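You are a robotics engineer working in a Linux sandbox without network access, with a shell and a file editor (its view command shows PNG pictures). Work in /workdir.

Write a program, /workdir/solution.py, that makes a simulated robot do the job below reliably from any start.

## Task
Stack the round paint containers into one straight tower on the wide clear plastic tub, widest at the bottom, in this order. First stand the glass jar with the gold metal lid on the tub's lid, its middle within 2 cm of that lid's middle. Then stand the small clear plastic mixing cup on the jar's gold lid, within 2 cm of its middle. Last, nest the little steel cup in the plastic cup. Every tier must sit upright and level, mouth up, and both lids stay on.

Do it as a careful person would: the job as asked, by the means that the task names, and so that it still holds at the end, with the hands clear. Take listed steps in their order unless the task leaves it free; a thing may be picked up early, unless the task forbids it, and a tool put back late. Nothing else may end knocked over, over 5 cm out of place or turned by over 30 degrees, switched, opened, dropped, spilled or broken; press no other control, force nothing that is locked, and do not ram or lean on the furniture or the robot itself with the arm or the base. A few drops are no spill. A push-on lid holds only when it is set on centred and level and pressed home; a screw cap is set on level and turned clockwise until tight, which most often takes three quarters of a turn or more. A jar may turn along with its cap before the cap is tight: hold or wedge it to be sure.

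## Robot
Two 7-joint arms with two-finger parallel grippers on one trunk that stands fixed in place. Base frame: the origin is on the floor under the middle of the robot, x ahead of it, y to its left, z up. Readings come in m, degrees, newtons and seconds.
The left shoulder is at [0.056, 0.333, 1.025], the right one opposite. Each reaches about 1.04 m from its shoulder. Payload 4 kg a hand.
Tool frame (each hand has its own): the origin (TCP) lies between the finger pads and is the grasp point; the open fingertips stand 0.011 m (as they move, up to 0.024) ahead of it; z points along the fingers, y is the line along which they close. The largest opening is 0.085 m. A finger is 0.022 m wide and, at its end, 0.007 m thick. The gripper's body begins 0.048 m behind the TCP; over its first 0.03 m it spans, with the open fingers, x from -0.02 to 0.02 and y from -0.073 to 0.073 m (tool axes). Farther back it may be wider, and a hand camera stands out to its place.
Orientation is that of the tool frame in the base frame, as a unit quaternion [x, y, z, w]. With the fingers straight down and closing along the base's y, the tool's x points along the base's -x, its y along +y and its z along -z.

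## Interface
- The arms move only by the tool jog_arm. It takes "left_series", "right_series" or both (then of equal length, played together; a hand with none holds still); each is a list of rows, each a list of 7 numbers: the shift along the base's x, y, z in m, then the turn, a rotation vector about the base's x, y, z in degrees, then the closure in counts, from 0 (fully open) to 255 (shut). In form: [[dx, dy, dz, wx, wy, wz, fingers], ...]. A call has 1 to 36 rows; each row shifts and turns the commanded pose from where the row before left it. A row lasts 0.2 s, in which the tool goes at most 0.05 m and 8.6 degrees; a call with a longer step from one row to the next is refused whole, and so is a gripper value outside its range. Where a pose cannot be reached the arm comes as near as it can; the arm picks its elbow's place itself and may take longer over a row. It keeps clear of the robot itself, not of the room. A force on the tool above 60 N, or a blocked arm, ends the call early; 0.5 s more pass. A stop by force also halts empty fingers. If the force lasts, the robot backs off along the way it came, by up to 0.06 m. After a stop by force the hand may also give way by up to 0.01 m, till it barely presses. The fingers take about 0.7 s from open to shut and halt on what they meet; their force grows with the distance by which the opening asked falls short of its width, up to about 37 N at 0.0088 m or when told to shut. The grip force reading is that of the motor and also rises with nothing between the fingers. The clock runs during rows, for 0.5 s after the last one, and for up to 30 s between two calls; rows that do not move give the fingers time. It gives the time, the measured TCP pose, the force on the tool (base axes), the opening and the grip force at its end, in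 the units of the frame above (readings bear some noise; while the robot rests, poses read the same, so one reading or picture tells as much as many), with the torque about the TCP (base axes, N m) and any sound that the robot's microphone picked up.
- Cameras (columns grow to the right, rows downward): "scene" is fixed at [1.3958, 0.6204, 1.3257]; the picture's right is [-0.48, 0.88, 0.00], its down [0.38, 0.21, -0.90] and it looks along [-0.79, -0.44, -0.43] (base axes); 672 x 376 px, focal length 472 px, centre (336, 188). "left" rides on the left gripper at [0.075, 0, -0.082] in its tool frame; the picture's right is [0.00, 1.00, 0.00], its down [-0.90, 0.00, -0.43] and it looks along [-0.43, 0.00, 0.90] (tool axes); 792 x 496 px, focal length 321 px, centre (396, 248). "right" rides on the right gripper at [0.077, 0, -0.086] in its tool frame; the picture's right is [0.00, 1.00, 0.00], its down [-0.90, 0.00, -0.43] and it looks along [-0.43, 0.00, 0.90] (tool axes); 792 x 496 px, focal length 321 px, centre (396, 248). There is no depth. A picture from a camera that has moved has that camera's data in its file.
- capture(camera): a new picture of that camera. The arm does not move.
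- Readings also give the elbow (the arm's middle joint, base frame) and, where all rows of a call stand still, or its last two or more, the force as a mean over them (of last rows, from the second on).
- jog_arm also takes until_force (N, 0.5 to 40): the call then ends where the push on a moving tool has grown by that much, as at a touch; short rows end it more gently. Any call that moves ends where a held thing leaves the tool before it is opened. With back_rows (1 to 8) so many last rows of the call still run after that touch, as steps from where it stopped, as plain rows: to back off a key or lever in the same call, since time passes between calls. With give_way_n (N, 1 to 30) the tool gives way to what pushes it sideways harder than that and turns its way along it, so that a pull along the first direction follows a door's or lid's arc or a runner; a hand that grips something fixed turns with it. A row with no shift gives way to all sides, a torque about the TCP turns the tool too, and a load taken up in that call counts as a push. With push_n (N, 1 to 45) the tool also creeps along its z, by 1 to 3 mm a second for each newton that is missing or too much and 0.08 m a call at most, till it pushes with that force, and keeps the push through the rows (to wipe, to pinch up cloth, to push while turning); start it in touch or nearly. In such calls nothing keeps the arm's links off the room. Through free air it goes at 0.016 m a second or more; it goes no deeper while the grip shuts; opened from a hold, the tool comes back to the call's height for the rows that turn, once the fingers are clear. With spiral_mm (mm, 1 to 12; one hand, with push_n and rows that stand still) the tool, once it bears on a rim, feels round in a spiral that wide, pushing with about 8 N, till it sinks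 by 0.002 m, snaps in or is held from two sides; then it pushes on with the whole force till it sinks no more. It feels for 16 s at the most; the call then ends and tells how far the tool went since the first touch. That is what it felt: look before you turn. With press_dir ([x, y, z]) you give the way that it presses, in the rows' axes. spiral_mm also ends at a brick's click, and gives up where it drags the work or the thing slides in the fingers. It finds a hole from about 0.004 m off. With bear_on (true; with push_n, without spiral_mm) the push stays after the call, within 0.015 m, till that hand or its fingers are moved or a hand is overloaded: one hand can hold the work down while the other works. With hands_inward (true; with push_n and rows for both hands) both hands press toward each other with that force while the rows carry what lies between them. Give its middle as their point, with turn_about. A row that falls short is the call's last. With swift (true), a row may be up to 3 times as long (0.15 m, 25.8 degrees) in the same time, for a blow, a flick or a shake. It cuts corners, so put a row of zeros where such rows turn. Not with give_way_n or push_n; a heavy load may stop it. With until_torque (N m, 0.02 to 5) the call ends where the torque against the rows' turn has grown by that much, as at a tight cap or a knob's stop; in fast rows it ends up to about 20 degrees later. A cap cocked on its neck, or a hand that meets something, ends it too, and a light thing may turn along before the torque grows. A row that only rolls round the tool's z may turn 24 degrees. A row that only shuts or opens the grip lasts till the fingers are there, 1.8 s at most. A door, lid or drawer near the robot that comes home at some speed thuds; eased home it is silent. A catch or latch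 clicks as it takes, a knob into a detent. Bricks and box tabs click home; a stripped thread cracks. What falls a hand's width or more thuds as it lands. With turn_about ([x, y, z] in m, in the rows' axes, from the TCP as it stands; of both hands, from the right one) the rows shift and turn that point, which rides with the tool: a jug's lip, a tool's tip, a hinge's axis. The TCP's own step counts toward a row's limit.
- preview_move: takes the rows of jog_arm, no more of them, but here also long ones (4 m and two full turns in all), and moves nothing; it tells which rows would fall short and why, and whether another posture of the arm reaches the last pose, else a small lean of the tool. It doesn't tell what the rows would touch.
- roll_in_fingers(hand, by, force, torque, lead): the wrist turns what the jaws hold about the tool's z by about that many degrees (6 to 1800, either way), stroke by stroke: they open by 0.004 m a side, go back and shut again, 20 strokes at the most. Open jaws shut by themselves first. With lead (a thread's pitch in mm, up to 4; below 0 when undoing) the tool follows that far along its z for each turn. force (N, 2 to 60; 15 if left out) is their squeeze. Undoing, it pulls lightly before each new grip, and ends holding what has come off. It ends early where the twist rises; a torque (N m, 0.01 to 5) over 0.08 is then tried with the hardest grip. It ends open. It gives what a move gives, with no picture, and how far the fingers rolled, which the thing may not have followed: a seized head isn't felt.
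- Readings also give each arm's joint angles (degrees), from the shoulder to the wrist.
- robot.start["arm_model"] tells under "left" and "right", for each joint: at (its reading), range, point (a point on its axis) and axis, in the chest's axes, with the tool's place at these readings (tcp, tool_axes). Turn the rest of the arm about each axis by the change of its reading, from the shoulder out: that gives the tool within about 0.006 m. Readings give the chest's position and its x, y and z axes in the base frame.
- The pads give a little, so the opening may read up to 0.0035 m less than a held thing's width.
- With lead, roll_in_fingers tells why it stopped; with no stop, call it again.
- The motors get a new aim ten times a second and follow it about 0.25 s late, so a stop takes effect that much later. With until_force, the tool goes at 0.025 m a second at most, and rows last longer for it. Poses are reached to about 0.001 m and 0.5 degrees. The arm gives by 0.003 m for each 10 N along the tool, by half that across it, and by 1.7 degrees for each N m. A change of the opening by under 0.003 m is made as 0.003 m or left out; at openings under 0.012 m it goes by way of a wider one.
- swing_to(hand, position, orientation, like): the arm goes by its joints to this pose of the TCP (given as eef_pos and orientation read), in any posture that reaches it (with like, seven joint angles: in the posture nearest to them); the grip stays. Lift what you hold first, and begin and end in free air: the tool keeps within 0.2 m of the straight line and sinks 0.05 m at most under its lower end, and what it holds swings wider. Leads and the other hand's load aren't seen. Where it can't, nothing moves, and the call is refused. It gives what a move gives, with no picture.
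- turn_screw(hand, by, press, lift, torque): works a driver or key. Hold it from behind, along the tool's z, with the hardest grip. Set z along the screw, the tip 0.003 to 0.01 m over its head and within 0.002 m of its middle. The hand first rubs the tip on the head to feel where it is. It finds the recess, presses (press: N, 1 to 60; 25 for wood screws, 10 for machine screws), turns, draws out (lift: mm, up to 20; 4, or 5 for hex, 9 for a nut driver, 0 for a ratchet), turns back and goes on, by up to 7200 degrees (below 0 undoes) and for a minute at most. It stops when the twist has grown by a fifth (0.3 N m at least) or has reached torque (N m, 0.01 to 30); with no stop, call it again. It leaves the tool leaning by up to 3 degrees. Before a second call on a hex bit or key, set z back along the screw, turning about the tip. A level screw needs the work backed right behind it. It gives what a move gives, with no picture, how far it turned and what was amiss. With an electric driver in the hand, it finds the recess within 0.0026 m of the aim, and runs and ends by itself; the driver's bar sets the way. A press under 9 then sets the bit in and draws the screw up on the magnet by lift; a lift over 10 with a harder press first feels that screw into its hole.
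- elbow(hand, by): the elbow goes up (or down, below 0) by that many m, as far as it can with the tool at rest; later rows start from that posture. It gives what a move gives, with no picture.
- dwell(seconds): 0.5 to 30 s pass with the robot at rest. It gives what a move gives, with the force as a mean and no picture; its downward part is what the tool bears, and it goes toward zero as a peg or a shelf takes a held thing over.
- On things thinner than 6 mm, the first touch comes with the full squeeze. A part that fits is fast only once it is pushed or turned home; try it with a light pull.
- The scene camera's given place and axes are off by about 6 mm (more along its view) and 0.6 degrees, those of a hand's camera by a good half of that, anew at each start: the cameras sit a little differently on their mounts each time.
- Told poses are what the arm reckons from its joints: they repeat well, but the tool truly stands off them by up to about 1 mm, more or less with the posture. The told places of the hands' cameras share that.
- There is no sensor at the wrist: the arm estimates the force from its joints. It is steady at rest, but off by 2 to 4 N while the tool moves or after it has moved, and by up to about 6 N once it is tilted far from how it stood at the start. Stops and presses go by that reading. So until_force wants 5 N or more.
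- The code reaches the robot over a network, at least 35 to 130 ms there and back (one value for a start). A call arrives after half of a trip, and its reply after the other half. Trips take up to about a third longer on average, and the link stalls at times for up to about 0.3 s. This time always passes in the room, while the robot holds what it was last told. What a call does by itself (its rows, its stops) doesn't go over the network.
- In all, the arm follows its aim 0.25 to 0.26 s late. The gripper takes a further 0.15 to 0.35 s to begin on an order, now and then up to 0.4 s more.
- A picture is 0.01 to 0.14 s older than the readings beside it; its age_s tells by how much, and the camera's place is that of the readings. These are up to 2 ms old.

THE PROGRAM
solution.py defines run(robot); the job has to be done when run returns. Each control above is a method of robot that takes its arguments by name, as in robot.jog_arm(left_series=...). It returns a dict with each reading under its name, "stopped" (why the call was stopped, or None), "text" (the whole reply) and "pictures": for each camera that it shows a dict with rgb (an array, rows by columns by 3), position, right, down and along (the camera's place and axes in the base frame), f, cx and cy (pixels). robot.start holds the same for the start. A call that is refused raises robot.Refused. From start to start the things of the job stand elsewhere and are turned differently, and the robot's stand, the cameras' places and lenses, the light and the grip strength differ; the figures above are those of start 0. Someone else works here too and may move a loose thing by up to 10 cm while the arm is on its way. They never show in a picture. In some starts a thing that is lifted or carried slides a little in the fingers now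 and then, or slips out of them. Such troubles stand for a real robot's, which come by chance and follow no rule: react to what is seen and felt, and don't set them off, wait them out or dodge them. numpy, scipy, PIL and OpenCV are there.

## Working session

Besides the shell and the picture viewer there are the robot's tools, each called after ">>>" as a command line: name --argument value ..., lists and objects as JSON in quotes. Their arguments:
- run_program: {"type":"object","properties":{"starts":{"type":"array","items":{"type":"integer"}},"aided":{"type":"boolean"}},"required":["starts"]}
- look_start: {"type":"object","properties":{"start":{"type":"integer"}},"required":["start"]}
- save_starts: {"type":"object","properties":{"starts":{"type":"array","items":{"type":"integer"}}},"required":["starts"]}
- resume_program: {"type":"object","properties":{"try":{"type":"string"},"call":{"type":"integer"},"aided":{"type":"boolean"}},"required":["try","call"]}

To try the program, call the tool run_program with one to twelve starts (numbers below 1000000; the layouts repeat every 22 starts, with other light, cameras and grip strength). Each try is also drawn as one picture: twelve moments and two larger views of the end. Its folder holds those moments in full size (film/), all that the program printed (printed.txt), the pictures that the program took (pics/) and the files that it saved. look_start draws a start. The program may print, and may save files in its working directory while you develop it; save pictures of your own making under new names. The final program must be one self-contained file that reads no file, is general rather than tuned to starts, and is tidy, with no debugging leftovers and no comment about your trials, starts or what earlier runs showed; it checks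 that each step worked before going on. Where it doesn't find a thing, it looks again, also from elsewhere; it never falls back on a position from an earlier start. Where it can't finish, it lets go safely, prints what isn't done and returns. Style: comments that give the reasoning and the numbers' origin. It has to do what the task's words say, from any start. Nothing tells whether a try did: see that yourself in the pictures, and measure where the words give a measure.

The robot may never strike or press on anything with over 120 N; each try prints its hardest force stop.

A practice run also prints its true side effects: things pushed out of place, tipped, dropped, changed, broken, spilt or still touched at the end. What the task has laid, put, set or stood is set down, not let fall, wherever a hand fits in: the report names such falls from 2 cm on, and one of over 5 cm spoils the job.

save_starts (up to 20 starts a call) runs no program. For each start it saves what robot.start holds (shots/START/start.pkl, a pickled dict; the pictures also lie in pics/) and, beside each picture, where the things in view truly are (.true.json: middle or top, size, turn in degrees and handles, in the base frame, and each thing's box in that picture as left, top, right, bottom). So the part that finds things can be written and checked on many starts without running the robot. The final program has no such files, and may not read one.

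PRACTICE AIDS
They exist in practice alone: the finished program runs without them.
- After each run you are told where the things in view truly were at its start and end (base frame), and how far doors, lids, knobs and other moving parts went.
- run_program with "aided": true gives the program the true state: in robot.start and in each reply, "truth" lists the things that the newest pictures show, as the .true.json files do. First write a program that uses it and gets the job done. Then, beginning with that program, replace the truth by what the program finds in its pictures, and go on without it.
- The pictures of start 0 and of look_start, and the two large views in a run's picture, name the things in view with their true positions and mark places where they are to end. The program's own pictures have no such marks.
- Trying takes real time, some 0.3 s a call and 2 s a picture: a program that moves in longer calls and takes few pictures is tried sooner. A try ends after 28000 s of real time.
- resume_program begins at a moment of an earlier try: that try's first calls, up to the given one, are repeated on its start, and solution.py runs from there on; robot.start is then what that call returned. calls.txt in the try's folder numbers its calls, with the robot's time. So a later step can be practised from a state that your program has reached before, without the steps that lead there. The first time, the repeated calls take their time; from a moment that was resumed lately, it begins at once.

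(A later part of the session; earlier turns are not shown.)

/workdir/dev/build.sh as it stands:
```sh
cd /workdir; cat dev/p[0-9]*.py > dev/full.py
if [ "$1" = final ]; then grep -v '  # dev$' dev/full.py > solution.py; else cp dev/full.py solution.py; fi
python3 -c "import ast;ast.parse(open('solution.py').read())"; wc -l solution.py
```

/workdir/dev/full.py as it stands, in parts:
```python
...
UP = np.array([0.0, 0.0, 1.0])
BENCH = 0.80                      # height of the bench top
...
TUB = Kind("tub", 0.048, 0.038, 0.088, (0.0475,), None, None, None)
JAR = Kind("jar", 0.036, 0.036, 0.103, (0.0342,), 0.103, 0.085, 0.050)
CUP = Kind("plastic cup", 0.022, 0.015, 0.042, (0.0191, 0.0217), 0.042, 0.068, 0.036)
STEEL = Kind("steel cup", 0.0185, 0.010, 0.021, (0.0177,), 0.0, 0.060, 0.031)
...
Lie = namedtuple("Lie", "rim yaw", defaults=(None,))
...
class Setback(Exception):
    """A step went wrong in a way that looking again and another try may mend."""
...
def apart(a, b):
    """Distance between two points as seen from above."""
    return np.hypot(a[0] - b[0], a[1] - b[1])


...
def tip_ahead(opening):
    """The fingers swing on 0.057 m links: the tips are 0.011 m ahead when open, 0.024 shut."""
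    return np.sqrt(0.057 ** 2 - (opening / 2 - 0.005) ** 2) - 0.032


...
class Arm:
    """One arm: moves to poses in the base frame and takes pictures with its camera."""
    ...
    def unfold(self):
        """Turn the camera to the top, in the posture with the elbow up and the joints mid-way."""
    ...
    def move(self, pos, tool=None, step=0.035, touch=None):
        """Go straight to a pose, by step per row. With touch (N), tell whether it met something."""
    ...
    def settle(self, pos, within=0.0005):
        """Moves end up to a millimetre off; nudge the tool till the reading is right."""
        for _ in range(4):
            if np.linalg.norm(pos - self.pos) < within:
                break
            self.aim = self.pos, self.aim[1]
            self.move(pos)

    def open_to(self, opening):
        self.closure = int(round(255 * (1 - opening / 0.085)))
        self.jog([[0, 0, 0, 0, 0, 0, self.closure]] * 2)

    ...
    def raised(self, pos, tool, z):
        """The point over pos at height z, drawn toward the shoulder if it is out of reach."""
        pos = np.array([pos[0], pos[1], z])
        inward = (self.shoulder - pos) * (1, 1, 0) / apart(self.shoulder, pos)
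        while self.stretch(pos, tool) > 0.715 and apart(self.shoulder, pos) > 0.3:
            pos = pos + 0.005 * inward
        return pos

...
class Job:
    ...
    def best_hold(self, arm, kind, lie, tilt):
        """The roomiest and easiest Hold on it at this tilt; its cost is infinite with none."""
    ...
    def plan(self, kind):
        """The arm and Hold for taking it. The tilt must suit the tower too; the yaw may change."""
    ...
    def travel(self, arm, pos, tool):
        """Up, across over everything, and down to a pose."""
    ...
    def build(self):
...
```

```bash
cd /workdir; sed -n 42,102p runs/034_start47/log.txt | cut -c1-260; echo; sed -n 71,106p runs/034_start240/log.txt | cut -c1-260
```

```text
PLAN jar 0.0 right 30 7.1574
72.6 right [0.5189, -0.5196, 1.1593] open 0.0851 gf 0.1 F [4.0, 1.5, 1.5] J [-17, 14, 8, 71, -2, 80, 4] 
76.1 right [0.8082, -0.2374, 0.9877] open 0.0851 gf 0.1 F [2.4, -0.8, -0.4] J [6, 44, -1, 58, 1, 46, 0] 
77.1 right [0.8079, -0.2377, 0.9567] open 0.0851 gf 0.2 F [0.9, -1.0, 1.3] J [6, 45, -1, 62, 1, 42, 0] 
  look 8 ('plastic', [0.596, 0.101, 0.821], 0) ('waste j', [0.81, -0.239, 0.897], 0) ('small s', [0.676, -0.102, 0.81], 0)
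    rim jar 0.4671 [0.8097, -0.2389, 0.903] [1.1, -0.4, 0.0]
78.3 right [0.8095, -0.2378, 0.929] open 0.0851 gf 0.1 F [0.7, -0.1, 1.4] J [6, 47, 0, 64, 1, 38, 0] 
  look 9 ('plastic', [0.596, 0.101, 0.821], 0) ('waste j', [0.81, -0.239, 0.897], 0) ('small s', [0.676, -0.102, 0.81], 0)
    rim jar 0.4889 [0.8095, -0.2389, 0.903] [-0.1, 0.0, 0.0]
79.4 right [0.8094, -0.2382, 0.9231] open 0.0851 gf 0.0 F [0.6, -0.1, 0.8] J [6, 47, 0, 65, 1, 37, 0] 
82.3 right [0.8091, -0.2381, 0.8719] open 0.0851 gf 0.0 F [2.0, -0.7, 0.5] J [6, 50, 0, 68, 1, 31, 0] 
  look 10 ('plastic', [0.596, 0.101, 0.821], 0) ('waste j', [0.81, -0.239, 0.897], 0) ('small s', [0.676, -0.102, 0.81], 0)
    rim jar 0.4389 [0.8094, -0.239, 0.903] [-0.1, -0.1, 0.0]
84.5 right [0.8088, -0.2378, 0.8724] open 0.0717 gf 32.7 F [2.2, -0.6, 0.2] J [6, 50, 0, 68, 1, 31, 0] 
86.6 right [0.8089, -0.2384, 0.9033] open 0.0683 gf 21.1 F [3.2, 0.3, 0.7] J [6, 48, 0, 66, 1, 35, 0] 
  look 11 ('plastic', [0.596, 0.101, 0.821], 0) ('waste j', [0.81, -0.238, 0.899], 0) ('small s', [0.676, -0.102, 0.81], 0)
    rim jar 0.4779 [0.8091, -0.2384, 0.9039] [-0.4, -0.3, -30.0]
89.9 right [0.8097, -0.2384, 0.9016] open 0.0683 gf 21.5 F [2.9, -0.5, 1.7] J [6, 48, 0, 66, 1, 34, 0] stopped in row 8 (right hand): the force on the tool changed by as much as was asked; the commanded pose now lies on the row's line, as far along as the tool
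92.0 right [0.8091, -0.238, 0.9005] open 0.0851 gf 0.0 F [2.3, -0.2, 2.8] J [6, 48, 0, 66, 1, 34, 0] 
93.5 right [0.8089, -0.238, 0.9484] open 0.0851 gf 0.1 F [2.3, 1.1, -0.6] J [6, 45, -1, 62, 1, 41, 0] 
94.5 left [0.5192, 0.5197, 1.1589] open 0.0851 gf 0.0 F [-0.1, 1.5, 0.4] J [-35, 15, -18, 70, 5, 80, -1] 
95.6 right [0.809, -0.2381, 0.9879] open 0.0851 gf 0.0 F [2.9, 0.4, -0.6] J [6, 44, -1, 58, 1, 47, 0] 
99.1 right [0.5185, -0.5199, 1.1591] open 0.0851 gf 0.1 F [1.1, 0.1, 0.4] J [-17, 14, 8, 71, -3, 79, 5] 
100.1 right [0.5189, -0.5197, 1.1588] open 0.0851 gf 0.1 F [1.1, 0.2, 0.4] J [-17, 14, 8, 71, -3, 79, 5] 
PLAN jar 0.1111 right 35 7.1196
101.6 right [0.5188, -0.5197, 1.1589] open 0.0851 gf 0.0 F [1.1, 0.2, 0.4] J [-17, 14, 8, 71, -3, 79, 5] 
105.7 right [0.8091, -0.24, 0.9882] open 0.0851 gf 0.1 F [2.6, 1.3, 0.5] J [5, 41, -1, 66, 0, 36, 0] 
107.4 right [0.8092, -0.239, 0.9576] open 0.0851 gf 0.0 F [2.1, 0.7, 1.6] J [5, 43, -1, 69, 1, 32, 0] 
  look 12 ('plastic', [0.596, 0.101, 0.821], 0) ('waste j', [0.81, -0.239, 0.897], 0) ('small s', [0.676, -0.102, 0.81], 0)
    rim jar 0.4818 [0.8097, -0.2387, 0.903] [0.2, 0.1, 0.0]
108.7 right [0.809, -0.2389, 0.9292] open 0.0851 gf 0.1 F [2.2, -0.1, 2.8] J [5, 44, -1, 71, 1, 28, 0] 
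  look 13 ('plastic', [0.596, 0.101, 0.821], 0) ('waste j', [0.81, -0.239, 0.897], 0) ('small s', [0.676, -0.102, 0.81], 0)
    rim jar 0.5077 [0.8096, -0.2387, 0.903] [-0.1, 0.1, 0.0]
109.8 right [0.8093, -0.2387, 0.9238] open 0.0851 gf 0.0 F [1.2, 0.2, 1.6] J [5, 45, -1, 72, 1, 27, 0] 
112.6 right [0.809, -0.239, 0.8731] open 0.0851 gf 0.1 F [1.7, 1.6, 2.3] J [6, 48, -1, 75, 1, 21, 0] 
113.6 right [0.8098, -0.2382, 0.8751] open 0.0851 gf 0.1 F [1.6, 1.8, 1.2] J [6, 48, -1, 74, 1, 21, 0] 
  look 14 ('plastic', [0.596, 0.101, 0.821], 0) ('waste j', [0.81, -0.239, 0.897], 0) ('small s', [0.676, -0.102, 0.81], 0)
    rim jar 0.5015 [0.8093, -0.2389, 0.903] [-0.3, -0.3, 0.0]
115.5 right [0.8099, -0.2385, 0.8752] open 0.0703 gf 29.1 F [1.9, 1.6, 1.6] J [6, 48, -1, 74, 1, 21, 0] 
116.9 right [0.8093, -0.2386, 0.9047] open 0.0703 gf 28.8 F [2.1, 1.6, -2.1] J [6, 46, -1, 73, 1, 25, 0] 
  look 15 ('plastic', [0.596, 0.101, 0.821], 0) ('waste j', [0.81, -0.238, 0.927], 0) ('small s', [0.676, -0.102, 0.81], 0)
    rim jar 0.4945 [0.8089, -0.2383, 0.9305] [-0.1, 0.5, -2.0]
119.8 right [0.8092, -0.2388, 1.0428] open 0.07 gf 28.6 F [0.9, 1.0, -1.8] J [5, 39, -1, 60, 0, 45, 0] 
121.5 right [0.7229, -0.1389, 1.0428] open 0.07 gf 28.2 F [1.5, 0.2, -2.1] J [5, 31, -12, 75, -1, 39, 13] 
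122.7 right [0.7236, -0.1392, 0.9804] open 0.07 gf 28.7 F [2.0, 0.7, 0.7] J [4, 35, -12, 81, -1, 30, 14] 
  look 16 ('plastic', [0.596, 0.101, 0.821], 0) ('waste j', [0.72, -0.141, 0.99], 5) ('small s', [0.676, -0.102, 0.81], 0)
    rim tub 0.5761 [0.7183, -0.0033, 0.888] [1.1, -1.8, 0.0]
  look 17 ('plastic', [0.596, 0.101, 0.821], 0) ('waste j', [0.72, -0.141, 0.99], 5) ('small s', [0.676, -0.102, 0.81], 0)
    rim jar 0.4529 [0.72, -0.1405, 0.9942] [-3.2, -1.5, -12.0]
124.8 right [0.7235, -0.1387, 0.9927] open 0.07 gf 28.4 F [1.8, 1.4, -2.0] J [4, 34, -12, 80, -1, 32, 14] 
126.9 right [0.7222, -0.0016, 0.9927] open 0.07 gf 27.9 F [2.0, -0.1, -1.4] J [24, 39, -3, 70, 3, 35, -1] 
131.3 right [0.7219, -0.0024, 0.978] open 0.07 gf 28.2 F [1.3, 0.3, 2.9] J [23, 40, -4, 71, 3, 33, -1] stopped in row 19 (right hand): the force on the tool changed by as much as was asked; the commanded pose now lies on the row's line, as far along as the too
132.6 right [0.7219, -0.0024, 0.978] open 0.0848 gf 0.0 F [1.1, 0.3, 2.3] J [23, 40, -4, 71, 3, 33, -1] 
134.4 right [0.7214, -0.0025, 1.0362] open 0.0848 gf 0.0 F [0.4, 0.2, -0.7] J [23, 37, -4, 65, 3, 42, -1] 
  look 18 ('plastic', [0.596, 0.101, 0.821], 0) ('waste j', [0.739, 0.004, 0.985], 0) ('small s', [0.676, -0.102, 0.81], 0)
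    rim jar 0.5522 [0.7376, 0.0039, 0.991] [19.2, 7.2, 0.0]
RESULT jar [0.7376, 0.0039, 0.991] [0.7183, -0.0033, 0.888]
135.5 left [0.5191, 0.5197, 1.1589] open 0.0851 gf 0.1 F [0.0, 0.3, -1.0] J [-35, 15, -17, 70, 5, 80, -1] 
136.4 right [0.7213, -0.0024, 1.0445] open 0.0848 gf 0.0 F [0.6, -0.5, 0.2] J [23, 37, -4, 64, 3, 43, -1] 
140.6 right [0.5194, -0.5193, 1.1603] open 0.0848 gf 0.1 F [2.4, 1.2, 0.9] J [-13, 14, 13, 71, -5, 80, 6] 
141.5 right [0.5196, -0.5188, 1.1608] open 0.0848 gf 0.1 F [2.6, 1.2, 0.4] J [-13, 14, 13, 71, -5, 79, 6] 

PLAN jar 0.0 right 30 6.6306
109.1 right [0.5203, -0.5203, 1.1598] open 0.0852 gf 0.0 F [-0.3, -0.7, 0.2] J [-17, 14, 7, 70, -2, 80, 4] 
111.9 right [0.5598, -0.2739, 0.9886] open 0.0852 gf 0.0 F [-0.3, -2.0, 0.2] J [2, 12, -4, 112, 2, 25, -2] 
112.9 right [0.5602, -0.2749, 0.9581] open 0.0852 gf 0.0 F [-0.1, -0.7, 0.6] J [2, 15, -4, 115, 3, 19, -2] 
  look 12 ('plastic', [0.775, 0.172, 0.821], 0) ('waste j', [0.559, -0.273, 0.897], 0) ('small s', [0.817, 0.026, 0.81], 0)
    rim jar 0.5202 [0.5589, -0.2732, 0.903] [-0.5, 1.2, 0.0]
114.3 right [0.5587, -0.2738, 0.9292] open 0.0852 gf 0.1 F [0.0, -0.1, 1.8] J [3, 18, -3, 118, 4, 14, -3] 
  look 13 ('plastic', [0.775, 0.172, 0.821], 0) ('waste j', [0.559, -0.273, 0.897], 0) ('small s', [0.817, 0.026, 0.81], 0)
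    rim jar 0.5155 [0.56, -0.2734, 0.903] [1.2, -0.1, 0.0]
115.5 right [0.5607, -0.2735, 0.9243] open 0.0852 gf 0.0 F [-0.1, -1.0, 1.2] J [3, 18, -2, 118, 4, 13, -3] 
118.5 right [0.5604, -0.2739, 0.8732] open 0.0852 gf 0.1 F [-0.7, -1.1, 1.9] J [5, 25, 0, 121, 5, 3, -4] 
  look 14 ('plastic', [0.775, 0.172, 0.821], 0) ('waste j', [0.559, -0.273, 0.897], 0) ('small s', [0.817, 0.026, 0.81], 0)
    rim jar 0.5239 [0.5594, -0.273, 0.903] [-0.7, 0.3, 0.0]
120.5 right [0.5603, -0.274, 0.8735] open 0.0701 gf 23.5 F [-1.2, -0.7, 0.9] J [5, 25, 0, 121, 5, 3, -4] 
122.0 right [0.5605, -0.2738, 0.9036] open 0.0701 gf 23.0 F [-1.2, -1.3, -3.5] J [4, 21, -2, 119, 4, 9, -4] 
  look 15 ('plastic', [0.775, 0.172, 0.821], 0) ('waste j', [0.56, -0.274, 0.927], 0) ('small s', [0.817, 0.026, 0.81], 0)
    rim jar 0.4092 [0.5595, -0.274, 0.9331] [-0.8, -0.2, 0.0]
125.0 right [0.5604, -0.2735, 1.0398] open 0.0701 gf 23.7 F [0.6, -0.9, -4.9] J [1, 8, -5, 106, 1, 35, -1] 
127.1 right [0.5952, -0.0775, 1.0389] open 0.0701 gf 23.3 F [-1.3, -1.3, -0.4] J [8, 21, -17, 89, -1, 40, 14] 
128.5 right [0.5948, -0.0784, 0.9771] open 0.0701 gf 23.6 F [-0.8, -1.2, -2.1] J [9, 25, -16, 96, 0, 29, 14] 
  look 16 ('plastic', [0.775, 0.172, 0.821], 0) ('waste j', [0.591, -0.081, 0.988], 5) ('small s', [0.817, 0.026, 0.81], 0)
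    rim tub 0.6272 [0.5534, 0.047, 0.888] [0.3, -1.1, 0.0]
  look 17 ('plastic', [0.775, 0.172, 0.821], 0) ('waste j', [0.591, -0.081, 0.989], 5) ('small s', [0.817, 0.026, 0.81], 0)
    rim jar 0.4109 [0.5904, -0.0816, 0.9926] [-3.4, -2.7, -14.0]
130.7 right [0.5951, -0.0782, 0.9921] open 0.0701 gf 23.6 F [1.3, -0.8, -3.8] J [9, 24, -16, 95, 0, 32, 14] 
132.9 right [0.5584, 0.0501, 0.9912] open 0.0701 gf 23.8 F [0.4, -1.8, -2.7] J [32, 27, -8, 89, 8, 33, -6] 
137.1 right [0.5584, 0.0499, 0.9768] open 0.0701 gf 24.0 F [-0.5, 0.5, 1.6] J [32, 28, -7, 90, 8, 31, -6] stopped in row 18 (right hand): the force on the tool changed by as much as was asked; the commanded pose now lies on the row's line, as far along as the 
138.5 right [0.5584, 0.0498, 0.9768] open 0.0847 gf 0.1 F [-0.8, 0.4, 1.3] J [32, 28, -7, 90, 8, 31, -6] 
140.3 right [0.5585, 0.0497, 1.0364] open 0.0847 gf 0.1 F [0.6, 0.0, -1.4] J [31, 25, -9, 84, 7, 41, -5] 
  look 18 ('plastic', [0.775, 0.172, 0.821], 0) ('waste j', [0.568, 0.054, 0.985], 0) ('small s', [0.817, 0.026, 0.81], 0)
    rim jar 0.5667 [0.568, 0.0541, 0.991] [14.6, 7.1, 0.0]
RESULT jar [0.568, 0.0541, 0.991] [0.5534, 0.047, 0.888]
141.5 left [0.5199, 0.5206, 1.1582] open 0.0852 gf 0.0 F [1.0, 0.2, -1.2] J [-36, 15, -18, 70, 5, 80, -1] 
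142.5 right [0.5585, 0.0495, 1.0454] open 0.0847 gf 0.0 F [-1.0, -1.1, -1.3] J [31, 24, -9, 83, 7, 42, -5] 
146.9 right [0.5192, -0.5204, 1.1598] open 0.0847 gf 0.0 F [0.1, 0.2, -1.0] J [-11, 14, 15, 71, -5, 79, 7] 
147.9 right [0.5191, -0.5198, 1.16] open 0.0847 gf 0.2 F [0.1, 0.3, -1.1] J [-11, 13, 15, 71, -5, 79, 7] 
```

```bash
cd /workdir; cat dev/slides.py; for r in 033_start234 033_start237; do echo == $r; cat runs/$r/printed.txt | cut -c1-200; n=$(grep -n "PLAN steel" runs/$r/log.txt | head -1 | cut -d: -f1); sed -n "$n,+32p" runs/$r/log.txt | cut -c1-250; done
```

```text
import sys,json,glob,numpy as np
N={"waste jar's lid":'jar',"plastic mixing cup":'cup',"small steel mixing cup":'steel'}
W={'jar':(0.066,0.076),'cup':(0.037,0.046),'steel':(0.032,0.0385)}
for r in sys.argv[1:]:
    try: S=json.load(open(r+'/shots.json'))
    except Exception: continue
    out={}
    for s in S:
        for t in s.get('truth') or []:
            k=N.get(t['name'])
            if k and W[k][0]<s['opening']<W[k][1]:
                d=np.array(t['centre'])-s['pos']
                if np.linalg.norm(d)<0.05: out.setdefault(k,[]).append(f"{d[2]*1000:.0f}/{t['tilt']}")
    print(r[5:],' | '.join(k+' '+' '.join(v) for k,v in out.items()))
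== 033_start234
[('plastic', 0), ('small s', 2)]
PLAN steel cup 1.4808 left 45 -22.9665
143.4 left [0.5772, -0.0905, 1.0833] open 0.06 gf 0.1 F [0.1, 1.6, -0.2] J [21, 31, -32, 69, 24, 54, -15] 
146.1 left [0.8636, -0.0079, 1.0856] open 0.06 gf 0.1 F [-0.9, 1.9, 0.4] J [17, 55, -24, 29, 25, 52, -7] 
148.3 left [0.8858, -0.0175, 0.8822] open 0.06 gf 0.1 F [-0.4, 0.2, 0.3] J [16, 66, -20, 43, 31, 28, -16] 
  look 22 ('plastic', [0.582, -0.095, 1.012], 0) ('waste j', [0.582, -0.095, 0.985], 0) ('small s', [0.906, 0.014, 0.81], 0)
    rim steel cup 0.5585 [0.898, -0.0117, 0.821] [4.0, 10.4, 0.0]
PLAN steel cup 1.7999 left 50 -22.2633
149.9 left [0.8858, -0.0177, 0.8823] open 0.06 gf 0.1 F [-0.5, 0.3, 0.2] J [16, 66, -20, 43, 31, 28, -16] 
152.4 left [0.862, -0.0083, 1.0842] open 0.06 gf 0.1 F [-0.3, 1.0, 0.0] J [17, 55, -24, 29, 25, 52, -7] 
153.6 left [0.8889, -0.0062, 1.0845] open 0.06 gf 0.0 F [-0.5, 0.1, -0.1] J [16, 56, -23, 31, 26, 45, -8] 
155.5 left [0.8883, -0.0075, 0.8816] open 0.06 gf 0.1 F [0.4, 1.1, 0.4] J [16, 63, -14, 52, 32, 16, -21] 
  look 23 ('plastic', [0.582, -0.095, 1.012], 0) ('waste j', [0.582, -0.095, 0.985], 0) ('small s', [0.916, 0.047, 0.81], 0)
    rim steel cup 0 None 
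    peak steel cup 0.3963 [0.8661, -0.1218, 0.821]
      tint steel cup [0.8661, -0.1218, 0.821] [-0.2800000011920929, -0.009999999776482582, 0.019999999552965164]
    peak steel cup 0.368 [0.9066, 0.0359, 0.821]
    peak steel cup 0.3582 [0.8413, -0.1339, 0.821]
      tint steel cup [0.8413, -0.1339, 0.821] [-0.8399999737739563, 1.4299999475479126, -0.8100000023841858]
    peak steel cup 0.2821 [0.8701, -0.0346, 0.821]
      tint steel cup [0.8701, -0.0346, 0.821] [0.27000001072883606, 0.0, 0.07000000029802322]
157.8 left [0.8882, -0.0066, 1.0841] open 0.06 gf 0.1 F [-1.8, -0.3, 0.2] J [15, 56, -26, 31, 29, 45, -9] 
159.6 left [0.7688, 0.0427, 1.084] open 0.06 gf 0.1 F [0.0, 1.6, 0.0] J [9, 34, -21, 73, 29, 25, -21] 
  look 24 ('plastic', [0.582, -0.095, 1.012], 0) ('waste j', [0.582, -0.095, 0.985], 0) ('small s', [0.916, 0.047, 0.81], 0)
    peak steel cup 0.5011 [0.9146, 0.0482, 0.821]
      tint steel cup [0.9146, 0.0482, 0.821] [-0.8700000047683716, 0.25999999046325684, 0.05999999865889549]
    rim steel cup 0.5861 [0.915, 0.0484, 0.821] [0.4, 0.2, 0.0]
PLAN steel cup 1.7557 left 40 -18.334
161.4 left [0.7684, 0.0426, 1.0834] open 0.06 gf 0.0 F [-0.2, 1.8, 0.4] J [9, 34, -21, 73, 29, 25, -21] 
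163.6 left [0.8593, 0.0678, 1.0859] open 0.06 gf 0.0 F [-1.3, 0.2, 0.7] J [12, 53, -25, 30, 24, 58, -7] 
165.6 left [0.9073, 0.0524, 0.8835] open 0.06 gf 0.1 F [-0.6, 1.3, 1.9] J [12, 68, -23, 35, 29, 39, -11] 
  look 25 ('plastic', [0.582, -0.095, 1.012], 0) ('waste j', [0.582, -0.095, 0.985], 0) ('small s', [0.916, 0.047, 0.81], 0)
    rim steel cup 0.5261 [0.9157, 0.048, 0.821] [0.7, -0.3, 0.0]
166.9 left [0.9076, 0.052, 0.8556] open 0.06 gf 0.2 F [0.2, 0.4, 1.3] J [12, 70, -22, 36, 29, 36, -11] 
== 033_start237
the right arm's move ended early (stopped in row 6 (right hand): the held thing left the tool; the commanded pose is now the measured one); trying again
the jar has fallen over
the right arm's move ended early (stopped in row 6 (right hand): the held thing left the tool; the commanded pose is now the measured one); trying again
stopping: cannot find the jar
not done: the jar is not on the tub
not done: the plastic cup is not on the jar
not done: the steel cup is not on the plastic cup
[('plastic', 0), ('small s', 0)]sed: -e expression #1, char 1: unknown command: ','
```

```bash
cd /workdir; ls runs | wc -l; grep -l "steel cup" runs/*/printed.txt | while read f; do echo "$f: $(grep -h -E 'steel|left the tool' $f | grep -v -E '^\[|LOCATE|PLAN|rim |tint|peak|look' | cut -c1-110 | head -3 | tr '\n' '|')"; done | tail -40
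```

```text
181
runs/009_start26/printed.txt: not done: the steel cup is not on the plastic cup|
runs/017_start26/printed.txt: the right arm's move ended early (stopped in row 5 (right hand): the held thing left the tool; the commanded p|not done: the steel cup is not on the plastic cup|
runs/017_start38/printed.txt: the right arm's move ended early (stopped in row 6 (right hand): the held thing left the tool; the commanded p|not done: the steel cup is not on the plastic cup|
runs/019_start74/printed.txt: not done: the steel cup is not on the plastic cup|
runs/022_start55/printed.txt: not done: the steel cup is not on the plastic cup|
runs/022_start60/printed.txt: not done: the steel cup is not on the plastic cup|
runs/023_start45/printed.txt: not done: the steel cup is not on the plastic cup|
runs/023_start46/printed.txt: the left arm's move ended early (stopped in row 9 (left hand): the held thing left the tool; the commanded pos|not done: the steel cup is not on the plastic cup|
runs/023_start47/printed.txt: the left arm's move ended early (stopped in row 23 (left hand): the held thing left the tool; the commanded po|the steel cup has fallen over|the left arm's move ended early (stopped in row 3 (left hand): the held thing left the tool; the commanded pos|
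runs/023_start50/printed.txt: the steel cup has fallen over|stopping: the fallen steel cup is out of reach|not done: the steel cup is not on the plastic cup|
runs/023_start51/printed.txt: the right arm's move ended early (stopped in row 12 (right hand): the held thing left the tool; the commanded |not done: the steel cup is not on the plastic cup|
runs/023_start59/printed.txt: not done: the steel cup is not on the plastic cup|
runs/024_start54/printed.txt: the right arm's move ended early (stopped in row 10 (right hand): the held thing left the tool; the commanded |not done: the steel cup is not on the plastic cup|
runs/026_start47/printed.txt: stopping: the right arm's move ended early (stopped in row 4 (right hand): the held thing left the tool; the c|not done: the steel cup is not on the plastic cup|
runs/027_start121/printed.txt: the right arm's move ended early (stopped in row 7 (right hand): the held thing left the tool; the commanded p|the right arm's move ended early (stopped in row 7 (right hand): the held thing left the tool; the commanded p|the right arm's move ended early (stopped in row 4 (right hand): the held thing left the tool; the commanded p|
runs/032_start234/printed.txt: the left arm's move ended early (stopped in row 11 (left hand): the held thing left the tool; the commanded po|the steel cup is not where it was seen; trying again|the steel cup is not where it was seen; trying again|
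runs/032_start237/printed.txt: the right arm's move ended early (stopped in row 6 (right hand): the held thing left the tool; the commanded p|the steel cup is not where it was seen; trying again|the steel cup is not where it was seen; trying again|
runs/033_start237/printed.txt: the right arm's move ended early (stopped in row 6 (right hand): the held thing left the tool; the commanded p|the right arm's move ended early (stopped in row 6 (right hand): the held thing left the tool; the commanded p|not done: the steel cup is not on the plastic cup|
```

```bash
cd /workdir; for r in 032_start234 032_start237; do echo == $r; ls runs/$r; cat runs/$r/printed.txt | cut -c1-200; done; cat runs/032_start234/calls.txt | cut -c1-160 | sed -n 60,125p
```

```text
== 032_start234
calls.txt
film
film.png
pics
printed.txt
solution.py
the jar slid in the fingers; trying again
the left arm's move ended early (stopped in row 11 (left hand): the held thing left the tool; the commanded pose is now the measured one); trying again
the steel cup is not where it was seen; trying again
the steel cup is not where it was seen; trying again
stopping: cannot find the steel cup
not done: the steel cup is not on the plastic cup
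== 032_start237
calls.txt
film
film.png
pics
printed.txt
solution.py
the jar slid in the fingers; trying again
the jar slid in the fingers; trying again
the jar slid in the fingers; trying again
the right arm's move ended early (stopped in row 6 (right hand): the held thing left the tool; the commanded pose is now the measured one); trying again
the steel cup is not where it was seen; trying again
the steel cup is not where it was seen; trying again
stopping: cannot find the steel cup
not done: the steel cup is not on the plastic cup
60 127.4 s jog_arm
61 127.5 s capture
62 129.1 s jog_arm
63 132.4 s jog_arm
64 134.0 s jog_arm
65 137.1 s jog_arm
66 138.9 s jog_arm
67 139.0 s capture
68 140.2 s jog_arm
69 140.3 s capture
70 141.3 s jog_arm
71 143.3 s jog_arm
72 143.3 s capture
73 145.4 s jog_arm
74 146.8 s jog_arm
75 146.9 s capture
76 150.2 s jog_arm
77 152.8 s jog_arm
78 153.8 s jog_arm
79 153.8 s capture
80 154.0 s capture
81 156.5 s jog_arm
82 157.5 s jog_arm
83 162.3 s jog_arm
84 163.9 s jog_arm
85 165.6 s jog_arm
86 165.7 s capture
87 167.6 s jog_arm
88 170.2 s jog_arm
89 173.0 s jog_arm
90 173.0 s capture
91 174.3 s jog_arm
92 174.3 s capture
93 175.4 s jog_arm
94 177.0 s jog_arm
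95 177.9 s jog_arm
96 179.7 s jog_arm
97 179.7 s capture
98 181.2 s jog_arm
99 182.5 s jog_arm
100 182.6 s capture
101 186.4 s jog_arm
102 191.0 s jog_arm
103 192.6 s jog_arm
104 193.5 s jog_arm
105 195.7 s jog_arm
106 195.8 s capture
107 198.0 s jog_arm
108 198.0 s capture
109 200.0 s jog_arm
110 200.1 s capture
111 202.5 s jog_arm
112 202.6 s capture
113 206.4 s jog_arm
114 209.3 s jog_arm
115 209.3 s capture
116 211.5 s jog_arm
117 211.6 s capture
118 214.3 s jog_arm
119 214.4 s capture
120 216.8 s jog_arm
121 216.9 s capture
122 219.9 s jog_arm
123 231.3 s jog_arm
124 231.4 s capture
125 233.6 s jog_arm
```

```bash
cd /workdir; python3 dev/slides.py runs/0[2-3]*  2>/dev/null | grep -v '^[0-9_a-z]* $' | cut -c1-200 | tail -100
```

```text
021_start44 jar 24/0 18/2 21/0 20/0 21/0 | cup -20/0 -21/0 -20/0 | steel -22/0 -22/1 -22/1 -22/0
021_start46 jar 24/0 25/0 23/0 20/1 20/1 | cup -20/0 -20/1 -20/1 | steel -23/0 -24/0 -24/0 -23/3
022_start47 jar 24/0 18/3 14/0 23/0 23/0 23/0 | cup -20/0 -18/5 -18/5 | steel -24/1 -23/1 -23/1 -23/1
022_start49 jar 24/0 18/1 22/0 23/0 23/0 | cup -20/0 -21/0 -21/0 | steel -23/0 -23/0 -23/0 -23/0
022_start52 jar 24/0 23/0 22/0 22/0 22/0 | cup -21/0 -20/0 -20/0 | steel -24/0 -23/1 -23/1 -24/0
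022_start53 jar 25/0 24/1 23/0 23/0 23/0 | cup -21/0 -21/2 -21/2 | steel -23/0 -23/0 -23/0 -24/0
022_start54 jar 25/0 24/0 23/0 31/1 19/0 12/5 13/5 | cup -21/0 -21/0 -21/0 | steel -21/1 -23/7 -23/7 -23/7
022_start55 jar 25/0
022_start56 jar 24/0 20/0 23/0 23/0 23/0 | cup -20/0 -21/0 -21/0 | steel -23/0 -23/1 -23/1 -22/1
022_start57 jar 21/0 35/1 22/0 21/0 21/0 | cup -20/0 -21/0 -21/0 | steel -24/0 -23/0 -23/0 -23/0
022_start60 jar 21/0
022_start63 jar 25/0 26/0 23/0 23/0 23/0 | cup -17/0 -18/1 -17/1 | steel -23/0 -23/1 -23/1 -23/0
023_start45 steel -22/0 | cup -21/1 | jar 25/0 25/0 25/0
023_start46 steel -23/0 | cup -21/0 -9/79 -16/2 -20/0 | jar 25/0 25/0 25/0
023_start47 steel -24/0 | cup -21/0 -20/1 -22/0 -21/0 -21/0 | jar 24/0 23/0 23/0
023_start50 steel -24/0 | cup -21/0 -19/2 -22/0 -22/0 -22/0 | jar 23/0 24/0 24/0
023_start51 steel -23/1 | cup -20/0 -21/100 | jar 22/0 21/0 21/0
023_start53 steel -24/1 -23/0 -22/0 -22/0 -22/6 | cup -19/0 -21/1 -21/1 -20/1 | jar 23/0 24/0 24/0
023_start57 steel -24/0 -23/1 -23/1 -23/1 -23/1 | cup -21/0 -21/9 -20/0 -20/0 -20/0 | jar 20/0 20/0 20/0
023_start59 steel -24/1 | cup -21/1 | jar 23/0 23/0 23/0
024_start54 jar 24/0
025_start26 jar 23/0 23/0 23/0 | cup -21/0 -21/0 -21/0 | steel -22/0 -23/0 -23/0 -23/0
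025_start77 jar 24/0 23/0 24/0 | cup -21/1 -21/1 -21/1 | steel -23/0 -23/1 -23/1 -23/1
025_start78 jar 26/0 26/0 26/0 | cup -21/0 -21/0 -21/0 | steel -23/0 -23/0 -23/0 -23/0
025_start79 jar 20/1 20/1 20/1 | cup -20/0 -20/0 -20/0 | steel -24/0 -24/0 -24/0 -24/0
025_start80 jar 25/0 25/0 25/0 | cup -21/0 -20/0 -20/0 | steel -25/0 -22/0 -22/0 -23/0
025_start81 jar 24/0 24/0 24/0 | cup -22/0 -21/0 -21/0 | steel -24/0 -24/0 -24/0 -24/0
025_start82 jar 22/0 21/0 21/0 | cup -20/0 -20/0 -20/0 | steel -23/1 -23/1 -23/1 -22/1
025_start83 jar 25/0 24/0 24/0 | cup -20/1 -21/1 -21/1 | steel -23/0 -22/0 -22/0 -23/0
025_start84 jar 23/0 23/1 24/1 | cup -20/0 -20/1 -20/0 | steel -23/0 -22/2 -22/2 -22/7
025_start85 jar 24/0 22/1 22/1 | cup -18/0 -18/5 -18/5 | steel -23/0 -23/3 -23/3 -23/3
025_start86 jar 23/0 20/1 21/1 | cup -21/0 -21/0 -21/0 | steel -23/0 -22/5 -21/5 -21/4
025_start87 jar 24/0 24/0 25/0 | cup -21/1 -20/1 -20/1 | steel -23/1 -23/1 -23/1 -23/1
026_start44 jar 24/0 24/0 23/0 23/0 | cup -20/1 -20/1 -20/1 | steel -21/0 -21/0 -20/0 -21/0
026_start47 jar 24/0
026_start49 jar 24/0 26/0 25/0 25/0 | cup -21/0 -20/0 -20/0 | steel -23/0 -23/0 -23/0 -23/0
026_start52 jar 24/0 23/0 23/0 24/0 | cup -19/0 -19/1 -19/1 | steel -23/0 -23/0 -23/0 -23/0
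028_start121 jar 23/0 17/3 17/3 | cup -21/0 -21/1 -21/1 | steel -23/0 -23/1 -23/1 -23/1
029_start132 jar 24/0 24/0 24/0 | cup -20/0 -21/1 -21/1 | steel -21/0 -20/0 -20/0 -20/0
029_start133 jar 25/0 26/0 26/0 | cup -16/0 -17/0 -17/0 -18/0 -18/1 -18/1 | steel -24/0 -24/0 -24/0 -23/0
029_start134 jar 25/0 25/0 24/0 | cup -20/0 -20/0 -20/0 | steel -23/0 -23/2 -23/2 -23/2
029_start135 jar 25/0 24/0 24/0 | cup -21/0 -21/0 -21/0 | steel -23/0 -24/3 -24/3 -23/3
029_start136 jar 25/0 24/0 24/0 | cup -22/1 -22/1 -22/1 | steel -23/1 -22/1 -22/1 -22/1
029_start137 jar 24/0 24/0 24/0 | cup -21/0 -21/0 -21/0 | steel -23/0 -23/0 -23/0 -24/0
029_start138 jar 25/0 24/0 25/0 | cup -20/0 -20/1 -20/1 | steel -23/0 -23/9 -23/9 -22/9
029_start139 jar 21/0 22/1 22/1 23/1 | cup -21/0 -21/0 -21/0 | steel -23/1 -23/5 -23/5 -22/5
029_start140 jar 25/0 25/0 24/0 | cup -21/1 -21/1 -20/1 | steel -23/0 -23/0 -23/0 -23/0
029_start141 jar 25/0 25/0 25/0 | cup -20/0 -20/0 -20/0 | steel -24/0 -23/1 -23/1 -23/1
029_start142 jar 24/0 24/0 24/0 | cup -19/0 -19/0 -19/0 | steel -20/0 -19/7 -19/7 -19/7
030_start133 jar 24/0 24/0 24/0 | cup -20/0 -20/0 -20/0 | steel -23/0 -23/0 -23/0 -23/0
030_start143 jar 24/0 24/0 24/0 | cup -21/0 -19/7 -19/7 | steel -23/0 -23/1 -23/1 -23/0
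030_start144 jar 26/0 27/0 27/0 | cup -21/0 -20/0 -20/0 | steel -24/0 -24/1 -24/1 -24/0
030_start145 jar 20/0 21/0 20/0 | cup -20/0 -22/0 -22/0 | steel -23/0 -23/1 -23/1 -23/0
030_start146 jar 24/0 24/0 24/0 | cup -21/0 -20/0 -20/0 | steel -22/0 -21/0 -21/0 -22/0
030_start147 jar 25/0 18/3 18/3 | cup -21/0 -20/0 -20/0 | steel -24/0 -24/1 -24/1 -24/0
030_start148 jar 21/0 20/0 23/0 22/0 23/0 | cup -20/0 -17/8 -17/8 | steel -22/0 -22/1 -22/1 -21/7
030_start149 jar 25/0 24/0 24/0 | cup -21/0 -21/1 -21/1 | steel -24/0 -23/0 -23/0 -24/0
030_start150 jar 24/0 23/0 23/0 | cup -21/0 -20/0 -20/0 | steel -23/0 -23/1 -23/1 -22/1
030_start151 jar 24/0 24/0 24/0 | cup -17/0 -16/0 -16/0 | steel -23/0 -22/0 -22/0 -23/0
030_start152 jar 24/0 23/0 23/0 | cup -21/0 -21/1 -21/1 | steel -23/0 -23/0 -23/0 -23/0
030_start153 jar 24/0 24/0 25/0 | cup -20/0 -20/0 -20/0 | steel -24/1 -24/1 -24/1 -23/1
033_start227 jar -11/0 -4/1 22/0 18/2 18/2 | cup -20/0 -20/0 -21/0 | steel -23/1 -23/1 -23/1 -23/1
033_start234 jar 24/0 24/0 24/0 | cup -20/1 -20/1 -20/1 | steel -23/1 -23/4 -23/4 -23/4
033_start235 jar 24/0 24/0 24/0 | cup -21/0 -20/4 -20/4 | steel -23/0 -23/1 -23/1 -23/1
033_start237 jar 24/0 23/0
033_start240 jar 23/0 23/0 23/0 | cup -20/0 -19/5 -19/5 | steel -23/0 -23/0 -23/0 -23/0
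034_start121 jar 23/0 23/0 24/0
034_start139 jar 21/0 21/0 22/0
034_start148 jar 21/0 21/0 21/0
034_start224 jar 24/0 24/0 24/0
034_start227 jar 20/0 21/0 21/0
034_start234 jar -8/0 23/0
034_start237 jar 25/0 25/0 25/0
034_start240 jar -8/0 23/0 11/5 12/5 23/0 23/0 23/0
034_start26 jar 24/0
034_start38 jar 22/0 21/0 21/0
034_start47 jar -4/0 22/0 10/5 10/5 23/0 24/0 24/0
034_start54 jar 23/0 18/3 18/3
```

```bash
cd /workdir; cat > solution.py <<'EOF'
import numpy as np
def steel(r):
    return [(np.round(t['centre'],3).tolist(), t['tilt']) for t in r.get('truth') or [] if 'steel mixing' in t['name']]
def run(robot):
    s = robot.start
    name = 'left' if s['left_opening'] < 0.05 else 'right'
    print(name, s['clock'], s[name+'_eef_pos'], s[name+'_opening'], s[name+'_grip_force'], steel(s))
    c = int(round(255*(1-0.031/0.085)))
    r = robot.jog_arm(**{name+'_series': [[0,0,0.012,0,0,0,c]] + [[0,0,0.024,0,0,0,c]]*9 + [[0,0,0.012,0,0,0,c]]})
    print(r['clock'], r[name+'_eef_pos'], r[name+'_opening'], r[name+'_grip_force'], r['stopped'], steel(r))
    print([l for l in r['text'].split('\n') if 'sound' in l or 'hear' in l])
    for i in range(6):
        r = robot.capture(camera='scene' if i % 2 else name)
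        print(r['clock'], steel(r))
        if i > 1: robot.dwell(seconds=0.5)
EOF
tail -5 runs/032_start237/calls.txt; awk 'NR>100 && NR<150' runs/032_start237/calls.txt | tr '\n' ';'
```

```text
341 602.8 s jog_arm
342 606.2 s jog_arm
343 607.6 s jog_arm
344 608.6 s jog_arm
345 609.6 s jog_arm
101 174.5 s jog_arm;102 175.7 s jog_arm;103 175.7 s capture;104 175.9 s capture;105 179.1 s jog_arm;106 183.5 s jog_arm;107 185.1 s jog_arm;108 187.1 s jog_arm;109 187.1 s capture;110 188.9 s jog_arm;111 192.5 s jog_arm;112 193.9 s jog_arm;113 198.0 s jog_arm;114 199.8 s jog_arm;115 199.9 s capture;116 201.6 s jog_arm;117 203.6 s jog_arm;118 204.8 s jog_arm;119 206.6 s jog_arm;120 206.7 s capture;121 209.4 s jog_arm;122 213.6 s jog_arm;123 215.0 s jog_arm;124 219.3 s jog_arm;125 221.1 s jog_arm;126 221.2 s capture;127 222.5 s jog_arm;128 222.6 s capture;129 223.8 s jog_arm;130 225.8 s jog_arm;131 226.8 s jog_arm;132 226.8 s capture;133 229.2 s jog_arm;134 230.6 s jog_arm;135 230.7 s capture;136 234.1 s jog_arm;137 235.5 s jog_arm;138 236.4 s jog_arm;139 236.5 s capture;140 236.7 s capture;141 239.4 s jog_arm;142 244.3 s jog_arm;143 245.9 s jog_arm;144 247.7 s jog_arm;145 247.8 s capture;146 249.6 s jog_arm;147 252.2 s jog_arm;148 254.2 s jog_arm;149 254.2 s capture;
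```

>>> resume_program --try "032_start234" --call 100 --aided true

```text
start 234: the program crashed; ended at 186 s after 2 calls; force stops 0; side effects: steel cup is still touched; picture: runs/035_start234/film.png
truly, at the start (base frame, m): waste paint jar middle [0.733, -0.192, 0.85], turned 151.0 degrees; rinsing tub's lid middle [0.581, -0.094, 0.887], turned 40.0 degrees; plastic mixing cup middle [0.688, 0.191, 0.821], turned -128.0 degrees; waste jar's lid middle [0.733, -0.192, 0.897], turned 151.0 degrees; small steel mixing cup middle [0.895, -0.024, 0.81], turned 153.0 degrees; rinsing tub middle [0.581, -0.094, 0.843], turned 40.0 degrees
truly, at the end (base frame, m): waste paint jar middle [0.582, -0.096, 0.938], turned 164.0 degrees; rinsing tub's lid middle [0.581, -0.094, 0.887], turned 40.0 degrees; plastic mixing cup middle [0.582, -0.096, 1.012], turned -154.0 degrees; waste jar's lid middle [0.582, -0.096, 0.985], turned 164.0 degrees; small steel mixing cup middle [0.894, -0.022, 1.074], turned 155.0 degrees; china pot of red paint middle [0.84, -0.14, 0.815], turned -90.0 degrees; clean stirring stick middle [0.925, -0.18, 0.801], turned -94.0 degrees; clean stirring stick middle [0.941, -0.182, 0.801], turned -91.0 degrees; clean stirring stick middle [0.957, -0.184, 0.801], turned -88.0 degrees; white test panel middle [0.86, 0.16, 0.802], turned -84.0 degrees; clean stirring stick middle [0.973, -0.186, 0.801], turned -85.0 degrees; air hose middle [1.126, -0.065, 0.827]; rinsing tub middle [0.581, -0.094, 0.843], turned 40.0 degrees; airbrush stand middle [0.94, -0.32, 0.867], turned -90.0 degrees
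left 182.6 [0.8857, -0.0202, 0.8623] 0.0357 17.8 [([0.895, -0.025, 0.84], 0)]
186.0 [0.8845, -0.0195, 1.0935] 0.0348 17.8 None [([0.894, -0.022, 1.074], 10)]
[]
Traceback (most recent call last):
  File "solution.py", line 14, in run
    print(r['clock'], steel(r))
          ~^^^^^^^^^
KeyError: 'clock'
```

```bash
cd /workdir; cat > dev/x_steel.py <<'EOF'


# practice only (aided): carry the steel cup to the tower's height and back, many times
VARIANT = dict(squeeze=SQ, depth=DEPTH)
_rim_in_tool = rim_in_tool
def rim_in_tool(kind, tilt):
    if kind is not STEEL: return _rim_in_tool(kind, tilt)
    sin, cos = np.sin(np.radians(tilt)), np.cos(np.radians(tilt))
    beyond = VARIANT['depth'] / (sin + cos)
    return np.array([beyond - 0.011, 0, tip_ahead(2 * kind.radius) - beyond])
_read = Arm.read
def read(self, reply):
    _read(self, reply)
    self.gf = reply[self.name + '_grip_force']
    for t in reply.get('truth') or []: TRUTH[t['name']] = t
Arm.read = read
_under = fingers_under_tcp
def run(robot):
    job = Job(robot)
    S = lambda: TRUTH['small steel mixing cup']
    for arm in sorted(job.arms, key=lambda arm: -arm.pos[1] * arm.side): arm.unfold()
    for k, n in ((TUB, 'rinsing tub'), (JAR, 'waste paint jar'), (CUP, 'plastic mixing cup'), (STEEL, 'small steel mixing cup')):
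        job.rim[k] = np.array([*TRUTH[n]['centre'][:2], BENCH + k.height])
    top = job.rim[TUB] + 0.145 * UP
    job.due = lambda kind: Lie(top)
    job.travel_height = lambda tool: 1.085
    globals()['fingers_under_tcp'] = lambda tool, opening: _under(tool, opening) - 0.003
    arm, hold = job.plan(STEEL)
    tool2 = job.best_hold(arm, STEEL, Lie(top), hold.tilt).tool
    offset = hold.pos - job.rim[STEEL]
    arm.open_to(0.06)
    job.travel(arm, hold.pos + 0.03 * UP, hold.tool)
    out = []
    for cycle in range(CYCLES):
        rim = np.array([*S()['centre'][:2], BENCH + STEEL.height])
        if apart(rim, arm.pos) > 0.04: job.travel(arm, rim + offset + 0.03 * UP, hold.tool)
        arm.move(rim + offset, step=0.012); arm.settle(rim + offset, 0.0008)
        arm.open_to(VARIANT['squeeze'])
        rel = lambda: (np.array(S()['centre']) - arm.pos) @ arm.tool
        r0, gf, op = rel(), arm.gf, arm.opening
        try:
            arm.move(arm.aim[0] + 0.03 * UP, step=0.012)
            job.travel(arm, arm.raised(top + offset, tool2, 1.07), tool2)
            d = (rel() - r0) * 1000
            out.append(f"{np.linalg.norm(d):.0f}/{S()['tilt']}")
            if np.linalg.norm(d) > 20: raise Setback('gone')
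            job.travel(arm, rim + offset + 0.02 * UP, hold.tool)
            arm.move(rim + offset + 0.001 * UP, step=0.008)
            arm.open_to(0.06)
            arm.move(rim + offset + 0.03 * UP)
        except Setback as e:
            at = arm.pos.copy(); c0 = S()['centre']
            robot.dwell(seconds=3)
            TRUTH.pop('small steel mixing cup')
            for t in robot.capture(camera='scene').get('truth') or []: TRUTH[t['name']] = t
            s = TRUTH.get('small steel mixing cup')
            out.append(f"LOST(z{at[2]:.2f} " + (f"d{apart(s['centre'], at):.2f} z{s['centre'][2]:.2f} t{s['tilt']})" if s else "unseen)"))
            if not s or s['tilt'] > 10 or abs(s['centre'][2] - 0.81) > 0.004 or apart(s['centre'], rim) > 0.06: break
            arm.open_to(0.06)
    print(VARIANT, 'tilt', hold.tilt, 'gf', gf, op, ' '.join(out))
EOF
cat > dev/steel.sh <<'EOF'
cd /workdir; sh dev/build.sh >/dev/null; sed -e "s/SQ,/$1,/; s/DEPTH)/$2)/; s/CYCLES/$3/" dev/x_steel.py >> solution.py
EOF
sh dev/steel.sh 0.031 0.013 10
```

```text
(no output)
```

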